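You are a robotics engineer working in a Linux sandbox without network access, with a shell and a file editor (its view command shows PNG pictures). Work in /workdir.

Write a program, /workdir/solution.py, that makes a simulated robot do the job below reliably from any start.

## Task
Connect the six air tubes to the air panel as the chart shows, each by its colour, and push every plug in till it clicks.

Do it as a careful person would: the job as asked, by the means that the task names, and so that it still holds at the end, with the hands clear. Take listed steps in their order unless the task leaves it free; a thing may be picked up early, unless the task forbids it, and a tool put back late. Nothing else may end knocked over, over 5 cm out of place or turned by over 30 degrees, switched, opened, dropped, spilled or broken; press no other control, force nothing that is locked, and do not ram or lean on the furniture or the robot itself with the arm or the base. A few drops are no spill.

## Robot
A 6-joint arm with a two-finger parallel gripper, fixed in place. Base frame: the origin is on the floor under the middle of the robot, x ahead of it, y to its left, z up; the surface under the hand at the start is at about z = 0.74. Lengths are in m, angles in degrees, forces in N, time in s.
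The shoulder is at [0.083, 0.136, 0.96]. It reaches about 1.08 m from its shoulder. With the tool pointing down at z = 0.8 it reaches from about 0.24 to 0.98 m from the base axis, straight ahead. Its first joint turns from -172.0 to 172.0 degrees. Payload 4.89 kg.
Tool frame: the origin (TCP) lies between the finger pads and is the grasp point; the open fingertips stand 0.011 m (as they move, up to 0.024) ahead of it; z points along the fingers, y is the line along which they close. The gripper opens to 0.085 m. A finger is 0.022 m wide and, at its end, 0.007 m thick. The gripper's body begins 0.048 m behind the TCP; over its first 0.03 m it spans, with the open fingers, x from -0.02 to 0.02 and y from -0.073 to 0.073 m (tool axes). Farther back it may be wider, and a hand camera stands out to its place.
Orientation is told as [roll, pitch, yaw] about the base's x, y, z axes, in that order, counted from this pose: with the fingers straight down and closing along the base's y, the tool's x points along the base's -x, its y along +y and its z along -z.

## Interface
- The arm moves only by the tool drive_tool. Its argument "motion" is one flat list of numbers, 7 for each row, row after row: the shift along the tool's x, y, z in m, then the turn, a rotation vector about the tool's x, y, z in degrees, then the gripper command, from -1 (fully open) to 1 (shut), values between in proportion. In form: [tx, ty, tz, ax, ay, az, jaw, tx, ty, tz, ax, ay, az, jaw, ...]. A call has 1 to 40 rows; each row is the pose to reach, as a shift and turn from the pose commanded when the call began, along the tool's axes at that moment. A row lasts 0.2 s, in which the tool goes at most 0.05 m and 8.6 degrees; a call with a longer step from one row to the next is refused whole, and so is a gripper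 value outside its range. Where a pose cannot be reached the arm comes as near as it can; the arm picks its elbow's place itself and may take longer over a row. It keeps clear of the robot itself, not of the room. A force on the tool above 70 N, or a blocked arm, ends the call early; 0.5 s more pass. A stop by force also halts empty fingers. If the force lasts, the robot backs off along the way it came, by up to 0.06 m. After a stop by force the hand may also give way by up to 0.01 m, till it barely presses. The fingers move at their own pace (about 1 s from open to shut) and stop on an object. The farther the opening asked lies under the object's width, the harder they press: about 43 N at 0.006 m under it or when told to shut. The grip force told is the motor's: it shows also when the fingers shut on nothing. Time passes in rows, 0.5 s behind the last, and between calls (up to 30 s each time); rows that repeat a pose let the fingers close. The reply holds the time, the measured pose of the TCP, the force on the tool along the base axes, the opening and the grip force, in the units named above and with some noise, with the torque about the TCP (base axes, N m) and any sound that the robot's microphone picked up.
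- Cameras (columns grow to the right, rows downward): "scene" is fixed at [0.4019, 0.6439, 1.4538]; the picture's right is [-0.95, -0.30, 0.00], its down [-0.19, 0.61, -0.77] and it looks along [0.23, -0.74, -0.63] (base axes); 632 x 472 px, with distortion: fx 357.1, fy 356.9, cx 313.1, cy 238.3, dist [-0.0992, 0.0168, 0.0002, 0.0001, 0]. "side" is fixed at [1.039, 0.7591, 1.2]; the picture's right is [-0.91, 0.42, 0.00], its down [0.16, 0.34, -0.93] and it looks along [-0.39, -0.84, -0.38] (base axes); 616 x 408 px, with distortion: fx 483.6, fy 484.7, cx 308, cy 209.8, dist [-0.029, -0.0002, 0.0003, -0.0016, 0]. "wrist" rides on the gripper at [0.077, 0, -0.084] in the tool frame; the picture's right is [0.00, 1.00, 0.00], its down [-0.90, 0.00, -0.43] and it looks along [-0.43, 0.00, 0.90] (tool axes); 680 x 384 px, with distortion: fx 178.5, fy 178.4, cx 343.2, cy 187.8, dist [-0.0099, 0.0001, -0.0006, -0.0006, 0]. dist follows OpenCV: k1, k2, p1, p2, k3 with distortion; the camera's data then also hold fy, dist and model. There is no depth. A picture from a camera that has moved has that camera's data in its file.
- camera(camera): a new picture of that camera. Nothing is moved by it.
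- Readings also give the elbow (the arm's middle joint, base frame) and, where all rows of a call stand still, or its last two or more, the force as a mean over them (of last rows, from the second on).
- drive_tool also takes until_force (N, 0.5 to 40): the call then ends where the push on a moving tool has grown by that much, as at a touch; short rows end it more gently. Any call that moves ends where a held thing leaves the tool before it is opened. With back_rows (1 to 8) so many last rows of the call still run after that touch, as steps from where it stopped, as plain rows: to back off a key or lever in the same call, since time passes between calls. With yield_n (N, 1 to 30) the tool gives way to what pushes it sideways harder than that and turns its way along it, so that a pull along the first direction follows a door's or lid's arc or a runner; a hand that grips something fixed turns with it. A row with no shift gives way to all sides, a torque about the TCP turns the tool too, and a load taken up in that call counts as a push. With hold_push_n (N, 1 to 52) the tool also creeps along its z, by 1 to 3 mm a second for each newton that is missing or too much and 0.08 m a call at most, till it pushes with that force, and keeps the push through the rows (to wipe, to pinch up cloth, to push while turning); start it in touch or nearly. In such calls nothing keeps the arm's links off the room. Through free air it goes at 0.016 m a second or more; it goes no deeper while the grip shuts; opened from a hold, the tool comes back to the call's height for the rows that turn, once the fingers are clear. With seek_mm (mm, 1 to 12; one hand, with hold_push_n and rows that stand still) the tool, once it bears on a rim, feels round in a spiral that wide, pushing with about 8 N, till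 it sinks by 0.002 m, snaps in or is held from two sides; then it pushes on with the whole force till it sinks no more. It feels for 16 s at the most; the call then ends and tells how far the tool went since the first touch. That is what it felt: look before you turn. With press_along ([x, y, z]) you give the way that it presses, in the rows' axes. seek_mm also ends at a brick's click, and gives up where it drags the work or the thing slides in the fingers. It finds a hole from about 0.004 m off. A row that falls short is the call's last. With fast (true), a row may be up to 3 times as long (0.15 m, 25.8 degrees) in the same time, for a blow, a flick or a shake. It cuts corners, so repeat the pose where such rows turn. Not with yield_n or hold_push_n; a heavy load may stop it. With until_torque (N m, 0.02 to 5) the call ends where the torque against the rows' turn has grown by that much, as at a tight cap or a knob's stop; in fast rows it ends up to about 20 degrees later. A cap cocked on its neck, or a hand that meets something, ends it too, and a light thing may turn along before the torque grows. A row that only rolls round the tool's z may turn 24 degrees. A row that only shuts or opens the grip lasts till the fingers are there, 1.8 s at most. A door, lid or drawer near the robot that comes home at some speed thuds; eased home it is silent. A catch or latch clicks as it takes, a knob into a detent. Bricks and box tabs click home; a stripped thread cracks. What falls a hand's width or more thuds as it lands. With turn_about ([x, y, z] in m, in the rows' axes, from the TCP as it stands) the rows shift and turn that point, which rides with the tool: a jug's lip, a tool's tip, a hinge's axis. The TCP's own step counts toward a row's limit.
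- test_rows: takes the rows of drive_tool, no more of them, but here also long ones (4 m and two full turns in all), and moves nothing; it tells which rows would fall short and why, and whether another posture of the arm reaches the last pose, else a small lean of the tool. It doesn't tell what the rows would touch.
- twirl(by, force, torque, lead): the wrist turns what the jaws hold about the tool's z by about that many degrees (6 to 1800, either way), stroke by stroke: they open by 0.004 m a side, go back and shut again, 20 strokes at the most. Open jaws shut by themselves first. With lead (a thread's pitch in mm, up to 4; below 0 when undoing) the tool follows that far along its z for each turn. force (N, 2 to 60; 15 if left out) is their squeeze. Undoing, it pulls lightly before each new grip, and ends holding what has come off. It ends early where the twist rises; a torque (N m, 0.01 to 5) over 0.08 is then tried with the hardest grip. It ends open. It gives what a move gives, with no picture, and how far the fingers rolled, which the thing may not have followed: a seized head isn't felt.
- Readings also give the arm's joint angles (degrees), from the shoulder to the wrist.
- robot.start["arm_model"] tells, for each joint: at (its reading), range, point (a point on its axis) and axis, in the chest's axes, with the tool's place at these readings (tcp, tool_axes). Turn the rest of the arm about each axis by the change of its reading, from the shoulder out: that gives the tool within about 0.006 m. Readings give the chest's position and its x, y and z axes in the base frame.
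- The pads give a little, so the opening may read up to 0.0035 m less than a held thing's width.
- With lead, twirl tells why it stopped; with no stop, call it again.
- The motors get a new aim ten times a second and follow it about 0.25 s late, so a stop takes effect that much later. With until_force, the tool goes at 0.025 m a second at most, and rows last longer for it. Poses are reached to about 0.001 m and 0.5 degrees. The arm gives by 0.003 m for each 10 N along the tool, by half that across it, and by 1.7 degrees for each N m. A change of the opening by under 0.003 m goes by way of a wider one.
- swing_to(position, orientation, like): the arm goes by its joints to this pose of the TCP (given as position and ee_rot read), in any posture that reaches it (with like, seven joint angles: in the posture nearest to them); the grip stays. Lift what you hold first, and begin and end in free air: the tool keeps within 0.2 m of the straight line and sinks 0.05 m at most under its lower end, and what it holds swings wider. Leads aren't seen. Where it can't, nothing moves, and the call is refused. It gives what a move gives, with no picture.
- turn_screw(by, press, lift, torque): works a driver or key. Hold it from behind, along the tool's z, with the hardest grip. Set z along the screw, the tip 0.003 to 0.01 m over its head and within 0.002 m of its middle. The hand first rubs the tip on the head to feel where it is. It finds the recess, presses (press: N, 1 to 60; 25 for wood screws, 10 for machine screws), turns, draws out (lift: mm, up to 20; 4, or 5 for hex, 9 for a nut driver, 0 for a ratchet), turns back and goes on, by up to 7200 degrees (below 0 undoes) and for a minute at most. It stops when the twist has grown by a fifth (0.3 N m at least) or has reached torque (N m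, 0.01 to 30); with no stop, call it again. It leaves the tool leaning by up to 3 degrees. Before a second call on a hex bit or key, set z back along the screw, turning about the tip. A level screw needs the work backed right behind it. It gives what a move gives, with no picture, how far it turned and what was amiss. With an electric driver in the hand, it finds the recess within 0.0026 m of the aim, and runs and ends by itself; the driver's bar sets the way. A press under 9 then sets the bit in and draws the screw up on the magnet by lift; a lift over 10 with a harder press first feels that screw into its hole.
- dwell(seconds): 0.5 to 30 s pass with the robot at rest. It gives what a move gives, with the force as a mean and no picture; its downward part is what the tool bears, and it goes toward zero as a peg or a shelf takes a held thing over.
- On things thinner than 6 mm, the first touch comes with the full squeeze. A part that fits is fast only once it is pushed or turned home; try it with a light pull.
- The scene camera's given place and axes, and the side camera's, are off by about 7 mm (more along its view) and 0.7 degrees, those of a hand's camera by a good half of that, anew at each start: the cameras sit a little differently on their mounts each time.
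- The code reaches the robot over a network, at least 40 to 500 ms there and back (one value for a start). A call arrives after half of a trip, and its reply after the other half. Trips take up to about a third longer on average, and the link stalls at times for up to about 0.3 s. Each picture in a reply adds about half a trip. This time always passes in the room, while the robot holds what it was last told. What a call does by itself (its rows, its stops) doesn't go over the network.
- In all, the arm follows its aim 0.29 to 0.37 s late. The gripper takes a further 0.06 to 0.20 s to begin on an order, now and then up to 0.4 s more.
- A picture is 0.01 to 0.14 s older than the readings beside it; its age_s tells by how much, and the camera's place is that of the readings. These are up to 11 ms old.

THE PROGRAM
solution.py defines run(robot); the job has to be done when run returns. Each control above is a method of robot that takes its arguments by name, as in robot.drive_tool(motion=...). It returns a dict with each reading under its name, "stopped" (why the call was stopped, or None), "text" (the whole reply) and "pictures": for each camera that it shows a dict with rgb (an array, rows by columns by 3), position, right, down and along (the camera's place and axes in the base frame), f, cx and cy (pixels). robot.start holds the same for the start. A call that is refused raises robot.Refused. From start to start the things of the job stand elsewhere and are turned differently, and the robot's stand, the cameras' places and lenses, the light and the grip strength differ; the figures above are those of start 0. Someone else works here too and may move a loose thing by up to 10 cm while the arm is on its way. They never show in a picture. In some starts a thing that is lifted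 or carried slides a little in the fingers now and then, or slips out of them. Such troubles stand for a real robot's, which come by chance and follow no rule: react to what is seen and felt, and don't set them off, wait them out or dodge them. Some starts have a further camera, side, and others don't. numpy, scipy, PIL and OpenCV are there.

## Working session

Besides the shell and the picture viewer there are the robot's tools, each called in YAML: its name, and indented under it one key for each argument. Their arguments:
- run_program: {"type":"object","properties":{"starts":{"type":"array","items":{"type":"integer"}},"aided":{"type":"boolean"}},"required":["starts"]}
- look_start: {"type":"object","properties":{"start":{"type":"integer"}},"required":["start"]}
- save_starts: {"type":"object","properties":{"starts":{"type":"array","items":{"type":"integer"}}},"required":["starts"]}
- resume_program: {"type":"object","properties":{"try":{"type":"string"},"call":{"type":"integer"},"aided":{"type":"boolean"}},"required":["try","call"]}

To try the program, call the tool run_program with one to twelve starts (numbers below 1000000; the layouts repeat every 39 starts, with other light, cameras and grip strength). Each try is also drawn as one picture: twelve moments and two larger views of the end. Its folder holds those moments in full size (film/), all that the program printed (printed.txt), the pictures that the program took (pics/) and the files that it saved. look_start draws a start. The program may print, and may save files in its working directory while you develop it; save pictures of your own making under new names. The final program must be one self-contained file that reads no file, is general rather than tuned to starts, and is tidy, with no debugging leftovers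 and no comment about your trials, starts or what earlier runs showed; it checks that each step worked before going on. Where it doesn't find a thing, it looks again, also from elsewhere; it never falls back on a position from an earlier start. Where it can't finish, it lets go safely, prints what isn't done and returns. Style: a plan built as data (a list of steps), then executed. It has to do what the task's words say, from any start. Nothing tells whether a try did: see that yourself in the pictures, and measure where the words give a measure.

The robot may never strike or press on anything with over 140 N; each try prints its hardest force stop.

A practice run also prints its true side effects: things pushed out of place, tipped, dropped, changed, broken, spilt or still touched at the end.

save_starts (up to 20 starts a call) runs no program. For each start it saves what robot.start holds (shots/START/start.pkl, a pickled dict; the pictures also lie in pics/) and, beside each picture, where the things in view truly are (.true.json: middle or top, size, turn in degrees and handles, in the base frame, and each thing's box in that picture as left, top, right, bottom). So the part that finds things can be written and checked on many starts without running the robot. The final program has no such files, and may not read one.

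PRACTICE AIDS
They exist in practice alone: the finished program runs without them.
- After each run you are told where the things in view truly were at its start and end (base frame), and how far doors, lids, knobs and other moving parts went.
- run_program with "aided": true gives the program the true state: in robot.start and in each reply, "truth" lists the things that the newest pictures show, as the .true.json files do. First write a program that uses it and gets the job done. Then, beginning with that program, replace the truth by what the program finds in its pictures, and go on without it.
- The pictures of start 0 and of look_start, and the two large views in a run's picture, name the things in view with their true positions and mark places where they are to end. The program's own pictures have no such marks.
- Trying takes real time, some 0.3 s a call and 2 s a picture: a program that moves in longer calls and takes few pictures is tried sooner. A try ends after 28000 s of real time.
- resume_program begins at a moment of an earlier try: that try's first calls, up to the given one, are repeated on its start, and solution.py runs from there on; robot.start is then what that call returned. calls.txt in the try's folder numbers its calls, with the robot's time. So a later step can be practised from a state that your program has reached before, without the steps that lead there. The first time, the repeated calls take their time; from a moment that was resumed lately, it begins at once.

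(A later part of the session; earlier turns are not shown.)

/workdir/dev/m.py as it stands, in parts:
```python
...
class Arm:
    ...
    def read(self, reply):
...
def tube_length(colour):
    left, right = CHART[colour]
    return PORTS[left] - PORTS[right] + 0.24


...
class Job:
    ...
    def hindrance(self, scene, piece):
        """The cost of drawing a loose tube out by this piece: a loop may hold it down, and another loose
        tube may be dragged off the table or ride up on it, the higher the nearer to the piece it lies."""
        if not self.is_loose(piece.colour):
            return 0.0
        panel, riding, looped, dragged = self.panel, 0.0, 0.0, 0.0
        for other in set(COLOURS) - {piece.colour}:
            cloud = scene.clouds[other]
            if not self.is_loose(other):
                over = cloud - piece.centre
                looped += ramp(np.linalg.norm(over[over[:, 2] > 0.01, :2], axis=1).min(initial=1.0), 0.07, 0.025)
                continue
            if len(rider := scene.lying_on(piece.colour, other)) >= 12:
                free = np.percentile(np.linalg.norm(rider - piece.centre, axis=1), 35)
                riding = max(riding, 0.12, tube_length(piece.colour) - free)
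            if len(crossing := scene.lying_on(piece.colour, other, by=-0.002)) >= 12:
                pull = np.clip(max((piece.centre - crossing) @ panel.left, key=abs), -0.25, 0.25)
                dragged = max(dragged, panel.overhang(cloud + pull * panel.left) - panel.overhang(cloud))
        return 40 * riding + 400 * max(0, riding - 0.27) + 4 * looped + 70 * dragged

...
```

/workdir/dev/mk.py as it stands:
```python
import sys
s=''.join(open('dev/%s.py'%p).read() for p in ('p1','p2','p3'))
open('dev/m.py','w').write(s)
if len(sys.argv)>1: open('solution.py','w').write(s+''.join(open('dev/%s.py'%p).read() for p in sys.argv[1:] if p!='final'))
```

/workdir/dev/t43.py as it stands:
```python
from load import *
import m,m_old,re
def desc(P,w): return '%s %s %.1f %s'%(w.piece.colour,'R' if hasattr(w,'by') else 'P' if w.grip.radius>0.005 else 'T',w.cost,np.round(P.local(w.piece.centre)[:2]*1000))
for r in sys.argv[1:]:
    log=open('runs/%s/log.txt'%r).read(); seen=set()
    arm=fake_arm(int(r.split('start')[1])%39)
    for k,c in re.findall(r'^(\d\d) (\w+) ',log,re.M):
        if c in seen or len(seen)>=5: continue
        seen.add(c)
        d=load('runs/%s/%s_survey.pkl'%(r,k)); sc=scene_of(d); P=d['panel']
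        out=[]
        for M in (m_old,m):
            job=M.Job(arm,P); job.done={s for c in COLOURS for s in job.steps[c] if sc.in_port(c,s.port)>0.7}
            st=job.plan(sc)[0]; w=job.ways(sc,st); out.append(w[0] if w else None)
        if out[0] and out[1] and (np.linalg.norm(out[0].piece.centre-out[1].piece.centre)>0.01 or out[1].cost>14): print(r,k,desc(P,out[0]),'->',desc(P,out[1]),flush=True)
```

```bash
cd /workdir; cp dev/m.py dev/m_old.py; python3 - <<'E'
s=open('dev/p3.py').read()
s=s.replace('''                riding = max(riding, 0.12, tube_length(piece.colour) - free)
''','''                riding = max(riding, 40 * max(0.12, tube_length(piece.colour) - free) + 700 * max(0, 0.16 - free))
''').replace("return 40 * riding + 400 * max(0, riding - 0.27) + 4 * looped + 70 * dragged","return riding + 4 * looped + 70 * dragged")
open('dev/p3.py','w').write(s)
E
python3 dev/mk.py debug; L=$(ls runs | grep -E '^(028|029|032|035|039)'); (timeout 560 python3 dev/t43.py $(echo "$L" | head -20) > /tmp/a.txt 2>&1 &  timeout 560 python3 dev/t43.py $(echo "$L" | tail -20) > /tmp/b.txt 2>&1; wait); cat /tmp/a.txt /tmp/b.txt
```

```text
028_start238 05 white P 15.8 [-188.   33.] -> white P 15.8 [-188.   33.]
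029_start256 19 blue P 14.0 [309. 141.] -> blue P 14.0 [309. 141.]
032_start253 16 red P 8.4 [263.  82.] -> black P 0.0 [312. 242.]
032_start260 01 red P 6.9 [312. 107.] -> white P 0.0 [92. 76.]
032_start260 17 black P 32.7 [ 3. 76.] -> black P 32.7 [ 3. 76.]
032_start267 12 white R 20.4 [-170.   10.] -> white R 20.4 [-170.   10.]
032_start267 16 white R 20.3 [-168.   10.] -> white R 20.3 [-168.   10.]
032_start267 18 white R 20.0 [-182.   10.] -> white R 20.0 [-182.   10.]
032_start267 23 white R 21.0 [-179.   12.] -> white R 21.0 [-179.   12.]
035_start299 01 red P 6.7 [312. 107.] -> white P 0.0 [93. 76.]
039_start288 05 white P 15.1 [-219.   59.] -> black P 0.0 [264. 215.]
039_start338 01 red P 6.6 [312. 107.] -> white P 0.0 [95. 76.]
039_start338 17 black P 18.7 [-0. 79.] -> black P 18.7 [-0. 79.]
```

```bash
cd /workdir; ls; ls dev; wc -l dev/p1.py dev/p2.py dev/p3.py solution.py
```

```text
__pycache__
cache
dev
last.sh
mont.py
pics
runs
shots
solution.py
start0
view
__pycache__
ba0.pkl
base0.py
base1.py
cam0.py
cover.py
crop.py
data.py
debug.py
expB.py
expC.py
expD.py
expF.py
expL.py
expR.py
film.py
hand.py
load.py
log.sh
m.py
m_old.py
mk.py
near.py
odd.py
p1.py
p1_old.py
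p2.py
p2_017.py
p2_028.py
p2_old.py
p3.py
p3_017.py
p3_028.py
p3_032.py
p3_old.py
port.py
queue.txt
raw.py
resume.txt
seq.py
seq2.py
t1.py
t2.py
t20.py
t21.py
t22.py
t23.py
t24.py
t25.py
t26.py
t27.py
t3.py
t30.py
t31.py
t32.py
t33.py
t34.py
t35.py
t4.py
t40.py
t41.py
t42.py
t43.py
t44.py
t45.py
t46.py
t47.py
t48.py
t49.py
t5.py
t6.py
t7.py
t8.py
t9.py
   432 dev/p1.py
   313 dev/p2.py
   670 dev/p3.py
  1480 solution.py
  2895 total
```

```bash
cd /workdir; cat dev/p3.py
```

```text
# ---------------------------------------------------------------- taking hold

FINGER_END = 0.0236  # from the TCP to the tips of nearly shut fingers
CARRY_HEIGHT = 0.075
SNAG_FORCE = 6.0  # well under the pull that takes a plug out of its port

# A way to take a piece: its radius, the (opening, slide along it) to choose from,
# where it then lies in tool axes, and the widths that the shut fingers may read.
Grip = namedtuple("Grip", "radius choices hold widths")
SLEEVE_GRIP = Grip(SLEEVE_RADIUS, ((0.022, 0), *product([0.0185], (0, 0.004, -0.004, 0.009, -0.009))),
                   (-0.005, 0.0, 0.0175), (0.011, 0.0165))
TUBE_GRIP = Grip(TUBE_RADIUS, ((0.02, 0), (0.014, 0)), (0.0, 0.0, 0.014), (0.003, 0.0165))
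# Roll about the piece, lean along it and twist against it (degrees), from the best to the worst.
TILTS = [(0, 0, 0), (10, 0, 0), (-10, 0, 0), (0, -12, 0), (0, 0, 10), (0, 0, -10), (10, -12, 0), (-10, -12, 0),
         (14, 0, 0), (-14, 0, 0), (18, 0, 0), (-18, 0, 0), (0, -22, 0), (28, 0, 0), (-28, 0, 0), (12, -22, 0),
         (-12, -22, 0), (0, 0, 20), (0, 0, -20)]

# `turn` is the piece's heading from facing the panel; the tool's is `flip` (0 or half a turn) more.
Grasp = namedtuple("Grasp", "cost piece grip position angles opening hold lean turn flip")
# To make room round a piece, the fingertips bear on what lies under `position` and draw it `by` so much.
Rake = namedtuple("Rake", "cost piece position angles by")
RAKE_OPENING = 0.003


def hand_angles(yaw, pitch=0.0, roll=0.0, lean=0.0, outer=Rotation.identity()):
    """The tool's angles round a piece of that yaw and pitch; `outer` turns both once more."""
    turn = outer * Rotation.from_euler("xyz", (roll, pitch, yaw), degrees=True)
    angles = (turn * Rotation.from_euler("y", lean, degrees=True)).as_euler("xyz", degrees=True)
    return wrap(angles, np.array([0.0, 0.0, yaw]))


def hand_points(opening):
    """Points on the outside of the gripper and its camera, in tool axes; the first nine are at the tips."""
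    half = opening / 2
    sections = [(FINGER_END, 0.011, half + 0.007), (-0.012, 0.012, half + 0.018), (-0.03, 0.018, half + 0.036),
                (-0.05, 0.02, 0.065), (-0.08, 0.04, 0.068), (-0.14, 0.05, 0.05), (-0.2, 0.06, 0.06)]
    points = [(i * x, j * y, z) for z, x, y in sections for i in (-1, 0, 1) for j in (-1, 0, 1)]
    points += [(x, y, z) for x in (0.05, 0.105) for y in (-0.045, 0.045) for z in (-0.06, -0.11)]
    return np.array(points + [(-0.085, y, z) for y in (-0.03, 0.03) for z in (-0.07, -0.13)])


def clear_of_panel(panel, position, angles, opening):
    left, front, height = panel.local(position + hand_points(opening) @ tool_axes(angles).T).T
    base = (abs(left) < 0.365) & (front < 0.006) & (height < 0.012)
    blocks = (abs(left) < 0.345) & (front < 0.004) & (height < 0.062)
    knobs = (abs(abs(left) - 0.3) < 0.035) & (front < -0.015) & (height < 0.088)
    chart = (abs(left) < 0.33) & (front < -0.09) & (height < 0.3)
    return not (base | blocks | knobs | chart).any()


def settled(panel, piece, radius):
    """The piece's middle and pitch, mended by what the table allows."""
    pitch, (left, front, height) = -np.degrees(np.arcsin(piece.axis[2])), panel.local(piece.centre)
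    if front < TABLE_DEPTH - 0.005:
        if height < radius + 0.0015 and abs(pitch) < 3.5:
            return panel.point(left, front, radius), 0.0
        height = max(height, radius + 0.012 * abs(piece.axis[2]) - 0.0005)
    return panel.point(left, front, height), pitch


def plan_grasp(arm, scene, piece, grip, turns, flip=0):
    """The best way to take this piece, with its heading counted as one of these turns, or None."""
    panel, grasps = scene.panel, []
    centre, pitch = settled(panel, piece, grip.radius)
    others = scene.others(piece.colour)
    others = others[np.linalg.norm(others - centre, axis=1) < 0.08]
    for turn, (roll, lean, twist) in product(turns, TILTS):
        angles = hand_angles(panel.yaw + turn + twist + flip, -pitch if flip else pitch, roll, lean)
        axes = tool_axes(angles)
        for opening, slide in grip.choices:
            opening += 0.0004 * abs(twist)
            hold = np.add(grip.hold, (slide, 0, 0))
            _, front, height = panel.local(centre + (hand_points(opening)[:9] - hold) @ axes.T).T
            lowest = height[front < TABLE_DEPTH + 0.003 - 0.35 * height].min(initial=1)
            hold[2] += max(0, (0.0003 - lowest) / -axes[2, 2])
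            position = centre - axes @ hold
            x, y, z = ((others - position) @ axes).T
            hit = (abs(x) < 0.012) & (abs(y) < opening / 2 + 0.007 + 0.4 * np.maximum(-z, 0)) & (z < FINGER_END - 0.002)
            cost = np.sum(np.minimum(FINGER_END - z[hit], 0.012)) * scene.voxel * 2e9
            cost += 0.06 * (abs(roll) + abs(lean)) + 0.15 * abs(twist) + 0.15 * (opening < 0.019) + (slide / 0.006) ** 2
            cost += 400 * max(0, hold[2] - 0.0175)
            if hold[2] < FINGER_END - 0.0018:
                grasps.append(Grasp(cost, piece, grip, position, angles, opening, hold, lean, turn + twist, flip))
    for grasp in sorted(grasps, key=lambda grasp: grasp.cost):
        pose = grasp.position, grasp.angles
        if clear_of_panel(panel, *pose, grasp.opening) and arm.reaches(*pose):
            return grasp
    return None


def plan_rake(arm, scene, piece):
    """A way to set the fingertips on a stretch that lies too near the panel to be gripped, or None."""
    panel = scene.panel
    left, front, height = panel.local(piece.centre)
    angles = np.array([0, -12, panel.yaw])
    position = panel.point(left, max(front, 0.016), 0.0) - FINGER_END * tool_axes(angles)[:, 2]
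    if front > 0.024 or height > 0.012 or not arm.reaches(position, angles):
        return None
    aside, before, _ = panel.local(scene.others(piece.colour)).T
    cost = 3 + 0.1 * np.sum((abs(aside - left) < 0.026) & (before < 0.08)) + 1000 * max(0, 0.016 - front)
    return Rake(cost, piece, position, angles, -0.055 * panel.inward)


def plan_draw(arm, scene, plug):
    """A way to push a plug on lengthwise over the table, or None. The fingertips go behind its nut,
    or on its sleeve if another tube lies there."""
    panel, others = scene.panel, scene.others(plug.colour)
    left, front, height = panel.local(plug.centre)
    goal = np.clip(panel.local(plug.centre + 0.06 * plug.axis)[:2], (-0.5, 0.04), (0.41, max(front, 0.23)))
    by = panel.point(*goal, height) - plug.centre
    ahead, aside, over = frame_of(plug) @ (others - plug.centre).T
    crossed = np.any((abs(ahead + 0.032) < 0.013) & (abs(aside) < 0.009) & (over > -0.002))
    position = panel.point(left, front, FINGER_END) - (0.004 if crossed else 0.032) * frame_of(plug)[0]
    angles = np.array([0, 0, panel.yaw + wrap(2 * (yaw_of(plug.axis) - panel.yaw)) / 2])
    if height > 0.012 or by @ plug.axis < 0.035:
        return None
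    for spot in (position, position + by):
        if not (clear_of_panel(panel, spot, angles, RAKE_OPENING) and arm.reaches(spot, angles)):
            return None
    loops = np.sum((abs(ahead - 0.015) < 0.06) & (abs(aside) < 0.02) & (over > 0.013))
    return Rake(min(0.1 * loops, 10) + crossed, plug, position, angles, by)


def rake(arm, way):
    """Presses the fingertips on what lies there and draws it over the table."""
    arm.opening = RAKE_OPENING
    arm.move(way.position + 0.1 * UP + 0.5 * way.by, way.angles, step=0.03)
    arm.move(way.position + 0.045 * UP, way.angles, step=0.005, until_force=SNAG_FORCE)
    arm.move(way.position, way.angles, step=0.002, until_force=4)
    if arm.position[2] > way.position[2] + 0.019:
        raise Trouble(f"the way down to the {way.piece.colour} tube is barred")
    arm.shift(-0.001 * UP)
    arm.shift(way.by, step=0.004, until_force=8)
    arm.shift(0.02 * UP)


def check_held(arm, grasp):
    if not grasp.grip.widths[0] < arm.width < grasp.grip.widths[1]:
        raise Trouble(f"the fingers, {1000 * arm.width:.0f} mm apart, don't hold the {grasp.piece.colour} tube as meant")


def pick(arm, panel, grasp):
    """Takes the piece; the grasp that is returned tells where it lies in the fingers."""
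    position, angles, down = grasp.position, grasp.angles, tool_axes(grasp.angles)[:, 2]
    arm.opening = grasp.opening
    over = position - 0.02 * down + 0.04 * UP
    arm.follow([(np.r_[over[:2], max(over[2], panel.table_z + 0.115)], angles), (over, angles)], step=0.03, rest=2)
    arm.move(position - 0.02 * down, angles, step=0.005, until_force=SNAG_FORCE, rest=2)
    if np.linalg.norm(position - 0.02 * down - arm.position) > 0.006:
        raise Trouble(f"the way down to the {grasp.piece.colour} tube is barred")
    arm.move(position, angles, step=0.002, until_force=8, rest=2)
    hold = grasp.hold + (position - arm.position) @ arm.axes * (1, 0, 1) + (0, 0, 0.001)
    if hold[2] > FINGER_END + 0.002 * (grasp.grip is TUBE_GRIP):
        raise Trouble(f"the fingers don't get round the {grasp.piece.colour} tube")
    arm.grip(0.0)
    check_held(arm, grasp)
    return grasp._replace(hold=hold)


# ---------------------------------------------------------------- carrying

def tube_length(colour):
    left, right = CHART[colour]
    return PORTS[left] - PORTS[right] + 0.24


def held_place(arm, panel, grasp):
    return panel.local(arm.position + arm.axes @ grasp.hold)


def air_pose(arm, panel, grasp, place, turn, pitch=0):
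    """The tool's pose with the held piece at this place. Where the arm can't take it, the wrist turns
    less far, the fingers point outward, or the piece stays nearer."""
    point, yaw = panel.point(*place), turn + grasp.flip
    yaws = [yaw] + [np.sign(yaw) * limit for limit in (190, 175, 160, 145) if limit < abs(yaw)]
    for _ in range(20):
        for tilt, yaw in product(range(0, 31 if place[2] < 0.15 else 51, 10), yaws):
            outer = Rotation.from_rotvec(-tilt * heading(yaw_of(point) + 90), degrees=True)
            angles = hand_angles(panel.yaw + yaw, -pitch if grasp.flip else pitch, 0, grasp.lean, outer)
            position = point - tool_axes(angles) @ grasp.hold
            if arm.reaches(position, angles):
                return position, angles
        point = handier(point)
    raise Trouble(f"the {grasp.piece.colour} tube can't be carried that way")


def level_angles(arm, panel, grasp, place, turn):
    """The tool's angles with the held piece level at this place, rolled as far as the arm needs."""
    for roll in (0, 8, -8, 16, -16, 24, -24, 30):
        angles = hand_angles(panel.yaw + turn, roll=roll, lean=grasp.lean)
        if arm.reaches(panel.point(*place) - tool_axes(angles) @ grasp.hold, angles):
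            return angles
    return None


def carry(arm, panel, grasp, path, gently=False, rest=1):
    """Takes the held piece through a list of (place, turn[, pitch]); `gently` ends it where the tube is caught."""
    options = {"until_force": SNAG_FORCE} if gently else {}
    poses = [air_pose(arm, panel, grasp, *point) for point in path]
    while not arm.follow(poses, step=0.015, turn=6, rest=rest, **options):
        check_held(arm, grasp)
        if "force" in arm.stopped:
            raise Caught(f"the {grasp.piece.colour} tube is caught")
        gaps = [np.linalg.norm(position - arm.position) for position, _ in poses]
        if len(poses) == 1:
            break
        poses = poses[min(int(np.argmin(gaps)) + 1, len(poses) - 1):]
    check_held(arm, grasp)


def lift_out(arm, scene, grasp, length):
    """Draws this length of tube out from among the others: first lengthwise, then ever more steeply up.
    An end near the table's edge is steered inward, since another tube may ride on it."""
    panel, room = scene.panel, np.clip(scene.room_ahead(grasp.piece) - 0.04, -0.03, 0.05)
    left, front, height = held_place(arm, panel, grasp)
    ahead, along = heading(grasp.turn)[:2]
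    lane = np.clip(np.median(panel.local(scene.clouds[grasp.piece.colour])[:, 1]), 0.12, 0.17)
    skew, path = np.clip(wrap(2 * grasp.turn - 180) / 2, -25, 25) * (front > lane), []
    for onward, rise, pitch, share in ((min(room, 0), 0.012, 0, 0), (room, 0.065, -15, 0.5),
                                       (0.1, 0.12, -30, 1), (0.12, 0.2, -40, 1)):
        place = np.clip((left + onward * along, front - onward * ahead),
                        (-0.46, min(front + rise, 0.05)), (0.42, max(front, 0.2)))
        place[1] -= share * max(place[1] - lane, 0)
        path.append(((*place, max(height, 0.0) + rise), grasp.turn - share * skew, pitch))
    path.append(((left - 0.1 * along, 0.5 * min(front, lane) + 0.06, length + 0.03), grasp.turn - skew))
    carry(arm, panel, grasp, [point for point in path if point[0][2] <= length + 0.03], gently=True)


def lay_out(arm, panel, grasp, length, head, turn):
    """Lays the hanging tube down in a straight line, on top of the others, till the held end is over `head`."""
    ahead, along = heading(turn)[:2]
    way = np.array([along, -ahead])
    carry(arm, panel, grasp, [((*(head - (length - 0.03) * way), length + 0.03), turn)], rest=5)
    carry(arm, panel, grasp, [((*(head - share * way), 0.09 + share), turn) for share in (0.5 * length, 0.02)]
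          + [((*head, CARRY_HEIGHT), turn)])


def clearest(scene, colour, places):
    """Which of these places (one or more points: left, front) has least of other tubes round it;
    early ones are preferred."""
    others = scene.panel.local(scene.others(colour))[:, :2]
    crowd = [ramp(cKDTree(np.reshape(place, (-1, 2))).query(others)[0], 0.04, 0.015).sum() for place in places]
    return int(np.argmin(np.add(crowd, 2 * np.arange(len(places)))))


def set_down(arm, panel, grasp):
    """Lowers the held piece till it rests on something."""
    height = held_place(arm, panel, grasp)[2]
    tips = (arm.position + hand_points(LOOK_OPENING)[:9] @ arm.axes.T)[:, 2].min() - panel.table_z
    arm.shift(-min(height - grasp.grip.radius, tips - 0.002) * UP, step=0.005, until_force=3)


def let_go(arm, panel):
    """Opens the fingers and takes them up, clear of the tubes."""
    arm.grip(max(0.02, arm.opening, min(arm.width + 0.004, 0.03)))
    arm.move(arm.position - 0.03 * arm.axes[:, 2], step=0.01, rest=0)
    left, front, height = panel.local(arm.position)
    arm.move(arm.within_reach(panel.point(left, max(front, 0.04), max(height, 0.15)), arm.angles), rest=0)


# ---------------------------------------------------------------- plugging in

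def push(arm, panel):
    """Feels for the hole and pushes; True if the plug clicks."""
    mark = len(arm.sounds)
    arm.drive([(arm.position, arm.angles)] * 3, hold_push_n=18, seek_mm=6,
              press_along=[float(v) for v in panel.inward @ arm.axes])
    arm.shift(0.00015 * arm.force, rest=2)
    return arm.heard("snap", mark) > 0


def take_at_port(arm, panel, colour, port, front):
    """Grips the plug that stands in this port squarely by its sleeve."""
    plug = Piece(colour, panel.point(PORTS[port], front, PORT_HEIGHT), panel.inward, 1.0)
    grasp = Grasp(0.0, plug, SLEEVE_GRIP, None, None, 0.019, np.array(SLEEVE_GRIP.hold), 0, 0, 0)
< truncated lines 278-415 >
....arm, scene, piece) for piece in near + [plug]
                 if near and piece.fit > 0.75 and self.is_loose(piece.colour)]
        return [way._replace(piece=plug, cost=PARTING_COST + 3 * self.relays[plug.colour] + way.cost)
                for way in sorted(filter(None, draws), key=lambda way: way.cost)]

    def hindrance(self, scene, piece):
        """The cost of drawing a loose tube out by this piece: a loop may hold it down, and another loose
        tube may be dragged off the table or ride up on it, the higher the nearer to the piece it lies."""
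        if not self.is_loose(piece.colour):
            return 0.0
        panel, riding, looped, dragged = self.panel, 0.0, 0.0, 0.0
        for other in set(COLOURS) - {piece.colour}:
            cloud = scene.clouds[other]
            if not self.is_loose(other):
                over = cloud - piece.centre
                looped += ramp(np.linalg.norm(over[over[:, 2] > 0.01, :2], axis=1).min(initial=1.0), 0.07, 0.025)
                continue
            if len(rider := scene.lying_on(piece.colour, other)) >= 12:
                free = np.percentile(np.linalg.norm(rider - piece.centre, axis=1), 35)
                riding = max(riding, 40 * max(0.12, tube_length(piece.colour) - free) + 700 * max(0, 0.16 - free))
            if len(crossing := scene.lying_on(piece.colour, other, by=-0.002)) >= 12:
                pull = np.clip(max((piece.centre - crossing) @ panel.left, key=abs), -0.25, 0.25)
                dragged = max(dragged, panel.overhang(cloud + pull * panel.left) - panel.overhang(cloud))
        return riding + 4 * looped + 70 * dragged

    def turns(self, plug, step):
        """The wrist's turns to take this plug at; a tube that is in at one end has to bend the right way."""
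        turn = yaw_of(plug.axis) - self.panel.yaw
        if self.is_loose(step.colour):
            return sorted({wrap(turn, 30), wrap(turn, -30)})
        return [wrap(turn, 100 * step.side)]

    def tube_ways(self, scene, step):
        """Grasps on the tube itself; the nearer to a free end, the better."""
        cloud, loose, rated = scene.clouds[step.colour], self.is_loose(step.colour), []
        if not len(cloud):
            return []
        root = np.median(cloud, axis=0) if loose else self.root(step)
        span = (0, np.inf) if loose else (0.1, max(self.hooks.get(step.colour, np.inf) - 0.025, 0.16))
        for piece in scene.stretches(step.colour):
            away = np.linalg.norm(piece.centre - root)
            if self.panel.local(piece.centre)[1] < TABLE_DEPTH - 0.012 and span[0] <= away < span[1]:
                rated.append((away, piece._replace(axis=piece.axis * np.sign(piece.axis @ (piece.centre - root)))))
        farthest, found = max([away for away, _ in rated], default=0), []
        for away, piece in sorted(rated, key=lambda pair: -pair[0])[:20]:
            turn = yaw_of(piece.axis) - self.panel.yaw
            turn = wrap(turn, -60 if loose else 100 * step.side)
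            flip = -180 * np.sign(turn) * (abs(turn) > 120)
            for way in filter(None, (plan_grasp(self.arm, scene, piece, TUBE_GRIP, [turn], flip),
                                     plan_rake(self.arm, scene, piece))):
                cost = RELAY_COST - 1 + 3 * self.relays[step.colour] + way.cost + 30 * (farthest - away)
                found.append(way._replace(cost=cost + self.failed_at(piece)))
        return found

    def failed_at(self, piece):
        """The cost of the tries that have failed at this piece."""
        return FAILURE_COST * sum(np.linalg.norm(piece.centre - spot) < 0.015 for spot in self.failures)

    def barred(self, scene, step):
        """Whether another tube lies where the plug has to go."""
        left, front, height = self.panel.local(scene.others(step.colour)).T
        return np.sum((abs(left - PORTS[step.port]) < 0.014) & (abs(front - 0.03) < 0.018) & (abs(height - 0.045) < 0.02)) > 8

    def rank(self, scene, colour):
        """The lower, the sooner: tubes that hang off the table, those that loops would wall in, the outer ones."""
        steps = self.open_steps(colour)
        ways = self.ways(scene, steps[0])
        if not ways:
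            return 100 + self.tries[colour]
        (_, near), (end, far) = np.percentile(self.panel.local(scene.clouds[colour])[:, :2], (12, 96), axis=0)
        hanging = max(ramp(far - TABLE_DEPTH, 0.002, 0.022), ramp(end - TABLE_ENDS[1], -0.02, 0.0))
        urgency = max(24 * hanging, 16 * ramp(near, 0.065, 0.045), 8 * ramp(far, 0.2, 0.26))
        urgency = (urgency + 10 * far + 4 * ramp(near, 0.045, 0.02)) * self.is_loose(colour)
        delay = 20 * any(self.barred(scene, step) for step in steps) + 2 * self.tries[colour]
        return 0.6 * ways[0].cost - urgency + delay + 0.4 * list(FIRST_SIDE).index(colour)

    def plan(self, scene):
        """The steps that are still to do, in the order that suits this scene: checks, a begun tube, the rest."""
        colours = [c for c in COLOURS if self.open_steps(c) and self.tries[c] < MOST_TRIES_PER_TUBE]
        begun = [c for c in colours if not self.is_loose(c)
                 and self.tries[c] < (2 if self.barred(scene, self.open_steps(c)[0]) else 6)]
        rest = [c for c in colours if c not in begun]
        if not (begun or self.doubted):
            rest.sort(key=lambda colour: self.rank(scene, colour))
        steps = [step for colour in begun + rest for step in self.open_steps(colour)]
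        return sorted(steps, key=lambda step: step not in self.doubted)

    def attempt(self, scene, step):
        """One try at a step; whatever comes of it, the hand ends empty and clear."""
        self.tries[step.colour] += 1
        self.held = way = None
        try:
            if step in self.doubted:
                self.press_home(step)
            elif (way := next(iter(self.ways(scene, step)), None)) is None:
                raise Trouble(f"no way is seen to take the {step.colour} tube")
            elif isinstance(way, Grasp) and way.grip is SLEEVE_GRIP:
                self.connect(scene, step, way)
            else:
                self.lay_anew(scene, step, way)
            self.troubles = 0
        except Trouble as trouble:
            print(f"{step.port}: {trouble}")
            self.troubles += 1
            if way:
                self.failures.append(way.piece.centre)
                if isinstance(trouble, Caught) and not self.is_loose(step.colour):
                    self.note_hook(scene, step, way)
            if self.held and self.arm.width > self.held[0].grip.widths[0]:
                self.put_back(scene, *self.held)
        let_go(self.arm, self.panel)

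    def note_hook(self, scene, step, grasp):
        """Notes where a begun tube that was caught may run under another."""
        reach = np.linalg.norm(grasp.piece.centre - self.root(step))
        over = np.concatenate([scene.lying_on(step.colour, other) for other in COLOURS if other != step.colour])
        away = np.linalg.norm(over - self.root(step), axis=1)
        away = away[(away > reach - 0.15) & (away < reach + 0.05)]
        if len(away) >= 12:
            self.hooks[step.colour] = np.percentile(away, 10)
        elif grasp.grip is SLEEVE_GRIP:
            self.hooks[step.colour] = reach - 0.05

    def take(self, grasp):
        """Picks the piece up and notes where it can go back to."""
        grasp = pick(self.arm, self.panel, grasp)
        self.held = grasp, held_place(self.arm, self.panel, grasp)[:2], grasp.turn
        return grasp

    def put_back(self, scene, grasp, place, turn):
        """Sets the held piece down near this place, where it is easy to take again."""
        arm, panel = self.arm, self.panel
        shifts = [(0, 0), (0.03, 0), (-0.03, 0), (0, 0.03), (0, -0.03), (0.06, 0), (-0.06, 0)]
        places = [np.clip(place + shift, (-0.55, 0.07), (0.41, 0.22)) for shift in shifts]
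        left, front, height = held_place(arm, panel, grasp)
        path = [((left, max(front, 0.06), max(height, CARRY_HEIGHT)), arm.angles[2] - panel.yaw - grasp.flip),
                ((*places[clearest(scene, grasp.piece.colour, places)], CARRY_HEIGHT), turn)]
        with suppress(Trouble):
            carry(arm, panel, grasp, path, gently=True)
        set_down(arm, panel, grasp)

    def connect(self, scene, step, grasp):
        """Takes a plug and puts it in. A tube's first plug draws it out and lays it on top of the others."""
        arm, panel, port, side = self.arm, self.panel, PORTS[step.port], step.side
        near = inspect(arm, panel, grasp.piece.centre, grasp.turn)
        plug = refine_plug(near.sights, panel, grasp.piece, 0.003, 0.15)
        grasp = plan_grasp(arm, near, plug, SLEEVE_GRIP, self.turns(plug, step))
        if plug.fit < 0.7 or grasp is None:
            raise Trouble(f"the {step.colour} plug isn't there to be taken")
        partings = self.partings(scene, plug) if grasp.cost > PARTING_COST else []
        if partings and partings[0].cost < grasp.cost:
            self.lay_anew(scene, step, partings[0])
            return
        if grasp.cost > CROWDED + self.failed_at(plug):
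            raise Trouble(f"other tubes crowd the {step.colour} plug")
        grasp = self.take(grasp)
        left, front, _ = held_place(arm, panel, grasp)
        if self.is_loose(step.colour):
            lift_out(arm, scene, grasp, tube_length(step.colour))
            lay_out(arm, panel, grasp, tube_length(step.colour), *first_lay(scene, step))
            self.held = grasp, np.array([port + 0.05 * side, 0.14]), 90 * side
            path = [((port + 0.04 * side, 0.085, CARRY_HEIGHT), 45 * side)]
        else:
            bow = 0.08 * side * ramp(abs(grasp.turn), 90, 180)
            path = [((left, max(front, 0.045), CARRY_HEIGHT), grasp.turn),
                    ((0.5 * (left + port) + bow, 0.5 * front + 0.04, CARRY_HEIGHT), 0.5 * grasp.turn)]
        carry(arm, panel, grasp, path + [((port, 0.045, CARRY_HEIGHT), 0)], gently=True)
        insert(arm, panel, grasp, step.port)
        self.done.add(step)
        self.pulled.discard(step)
        self.hooks.pop(step.colour, None)
        self.tries[step.colour] = self.relays[step.colour] = 0

    def lay_anew(self, scene, step, way):
        """Moves a tube, where the fingers get at it, so that this step's plug lies free on the table."""
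        self.relays[step.colour] += 1
        if isinstance(way, Rake):
            rake(self.arm, way)
            self.failures.append(way.position - FINGER_END * UP)  # counts only if the tube is still there
            return
        grasp = self.take(way)
        (self.lay_aside if self.is_loose(step.colour) else self.swing_round)(scene, step, grasp)
        self.hooks.pop(step.colour, None)
        set_down(self.arm, self.panel, grasp)

    def lay_aside(self, scene, step, grasp):
        """Draws a loose tube out and brings it over the clearest lane."""
        arm, panel, length = self.arm, self.panel, tube_length(step.colour)
        middle = np.median(scene.clouds[step.colour], axis=0)
        behind = min(length, 0.5 * length + np.linalg.norm(grasp.piece.centre - middle))
        ends = product((-0.37, -0.42, -0.3, -0.2, -0.1), (0.13, 0.1, 0.16, 0.19, 0.215))
        ends = [end for end in ends if can_take(arm, panel, *end, -90)] + [(0.0, 0.19)]
        lanes = [np.linspace(end, np.add(end, (length, 0)), 20) for end in ends]
        head = np.add(ends[clearest(scene, step.colour, lanes)], (length - behind, 0))
        lift_out(arm, scene, grasp, behind)
        lay_out(arm, panel, grasp, behind, head, -90)

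    def swing_round(self, scene, step, grasp):
        """Lifts a begun tube, drawing it back first if it is hooked, and bends it over a clear place."""
        arm, panel, side, length = self.arm, self.panel, step.side, tube_length(step.colour)
        left, front, height = held_place(arm, panel, grasp)
        root = panel.local(self.root(step))[0]
        reach = np.hypot(left - root, front)
        to_plug = [np.linalg.norm(plug.centre - grasp.piece.centre) for plug in scene.plugs(step.colour)
                   if plug.fit > 0.8 and panel.local(plug.centre)[1] < TABLE_DEPTH]
        held = max([reach] + [length - gap for gap in to_plug if gap < 0.16]) - 0.03
        bends = np.radians(np.roll([102, 110, 94, 85], 1 - self.relays[step.colour]))
        radius = np.minimum(held / bends, 0.12)
        onward = np.c_[side * np.sin(bends), np.cos(bends)]
        heads = np.c_[root + side * radius * (1 - np.cos(bends)), 0.03 + radius * np.sin(bends)]
        heads += (held - radius * bends)[:, None] * onward
        best = clearest(scene, step.colour, heads + (length - 0.03 - held) * onward)
        turn, top = side * (180 - np.degrees(bends[best])), PORT_HEIGHT + 0.5 * reach
        path = [((left, 0.95 * front, 0.05), grasp.turn)]
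        if step.colour in self.hooks:
            back = 0.35 * reach * heading(grasp.turn)
            path = [((left - back[1], max(front + back[0], 0.06), height + 0.05), grasp.turn, 15)]
        path += [((root + 0.65 * (left - root), 0.65 * front, top), grasp.turn, -30),
                 ((root + 0.76 * (heads[best, 0] - root), 0.76 * heads[best, 1], top), turn, -30),
                 ((*heads[best], CARRY_HEIGHT), turn, -20), ((*heads[best], 0.055), turn)]
        carry(arm, panel, grasp, path, gently=True)

    def press_home(self, step):
        """Pushes a plug that stands in its port with no click to vouch for it, and tries it with a pull."""
        arm, panel, port = self.arm, self.panel, PORTS[step.port]
        self.doubted.remove(step)
        arm.opening = 0.019
        arm.follow([(panel.point(port, front, 0.115), (0, 0, panel.yaw)) for front in (0.06, 0.025)])
        grasp = take_at_port(arm, panel, step.colour, step.port, SEATED + 0.002)
        if not (push(arm, panel) or holds_fast(arm, panel)):
            self.held = grasp, np.array([port, 0.14]), 90 * step.side
            arm.shift(-0.02 * panel.inward, step=0.005)
            insert(arm, panel, grasp, step.port)
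        self.done.add(step)
        self.pulled.add(step)
        self.tries[step.colour] -= 1


def run(robot):
    arm = Arm(robot)
    try:
        panel = find_panel(arm, [View(picture) for picture in robot.start["pictures"].values()])
    except Trouble as trouble:
        print(f"No tube is connected: {trouble}.")
        return
    job = Job(arm, panel)
    for _ in range(MOST_TRIES):
        scene = survey(arm, panel, SURVEY_SHIFTS[job.troubles % len(SURVEY_SHIFTS)])
        job.review(scene)
        plan = job.plan(scene)
        if not plan:
            break
        job.attempt(scene, plan[0])
    arm.move(panel.point(0, 0.2, 0.25), (0, 0, panel.yaw))
    missing = [f"{step.colour} to {step.port}" for colour in COLOURS for step in job.open_steps(colour)]
    print("Not done: " + ", ".join(missing) + "." if missing else "All twelve plugs clicked in.")
```

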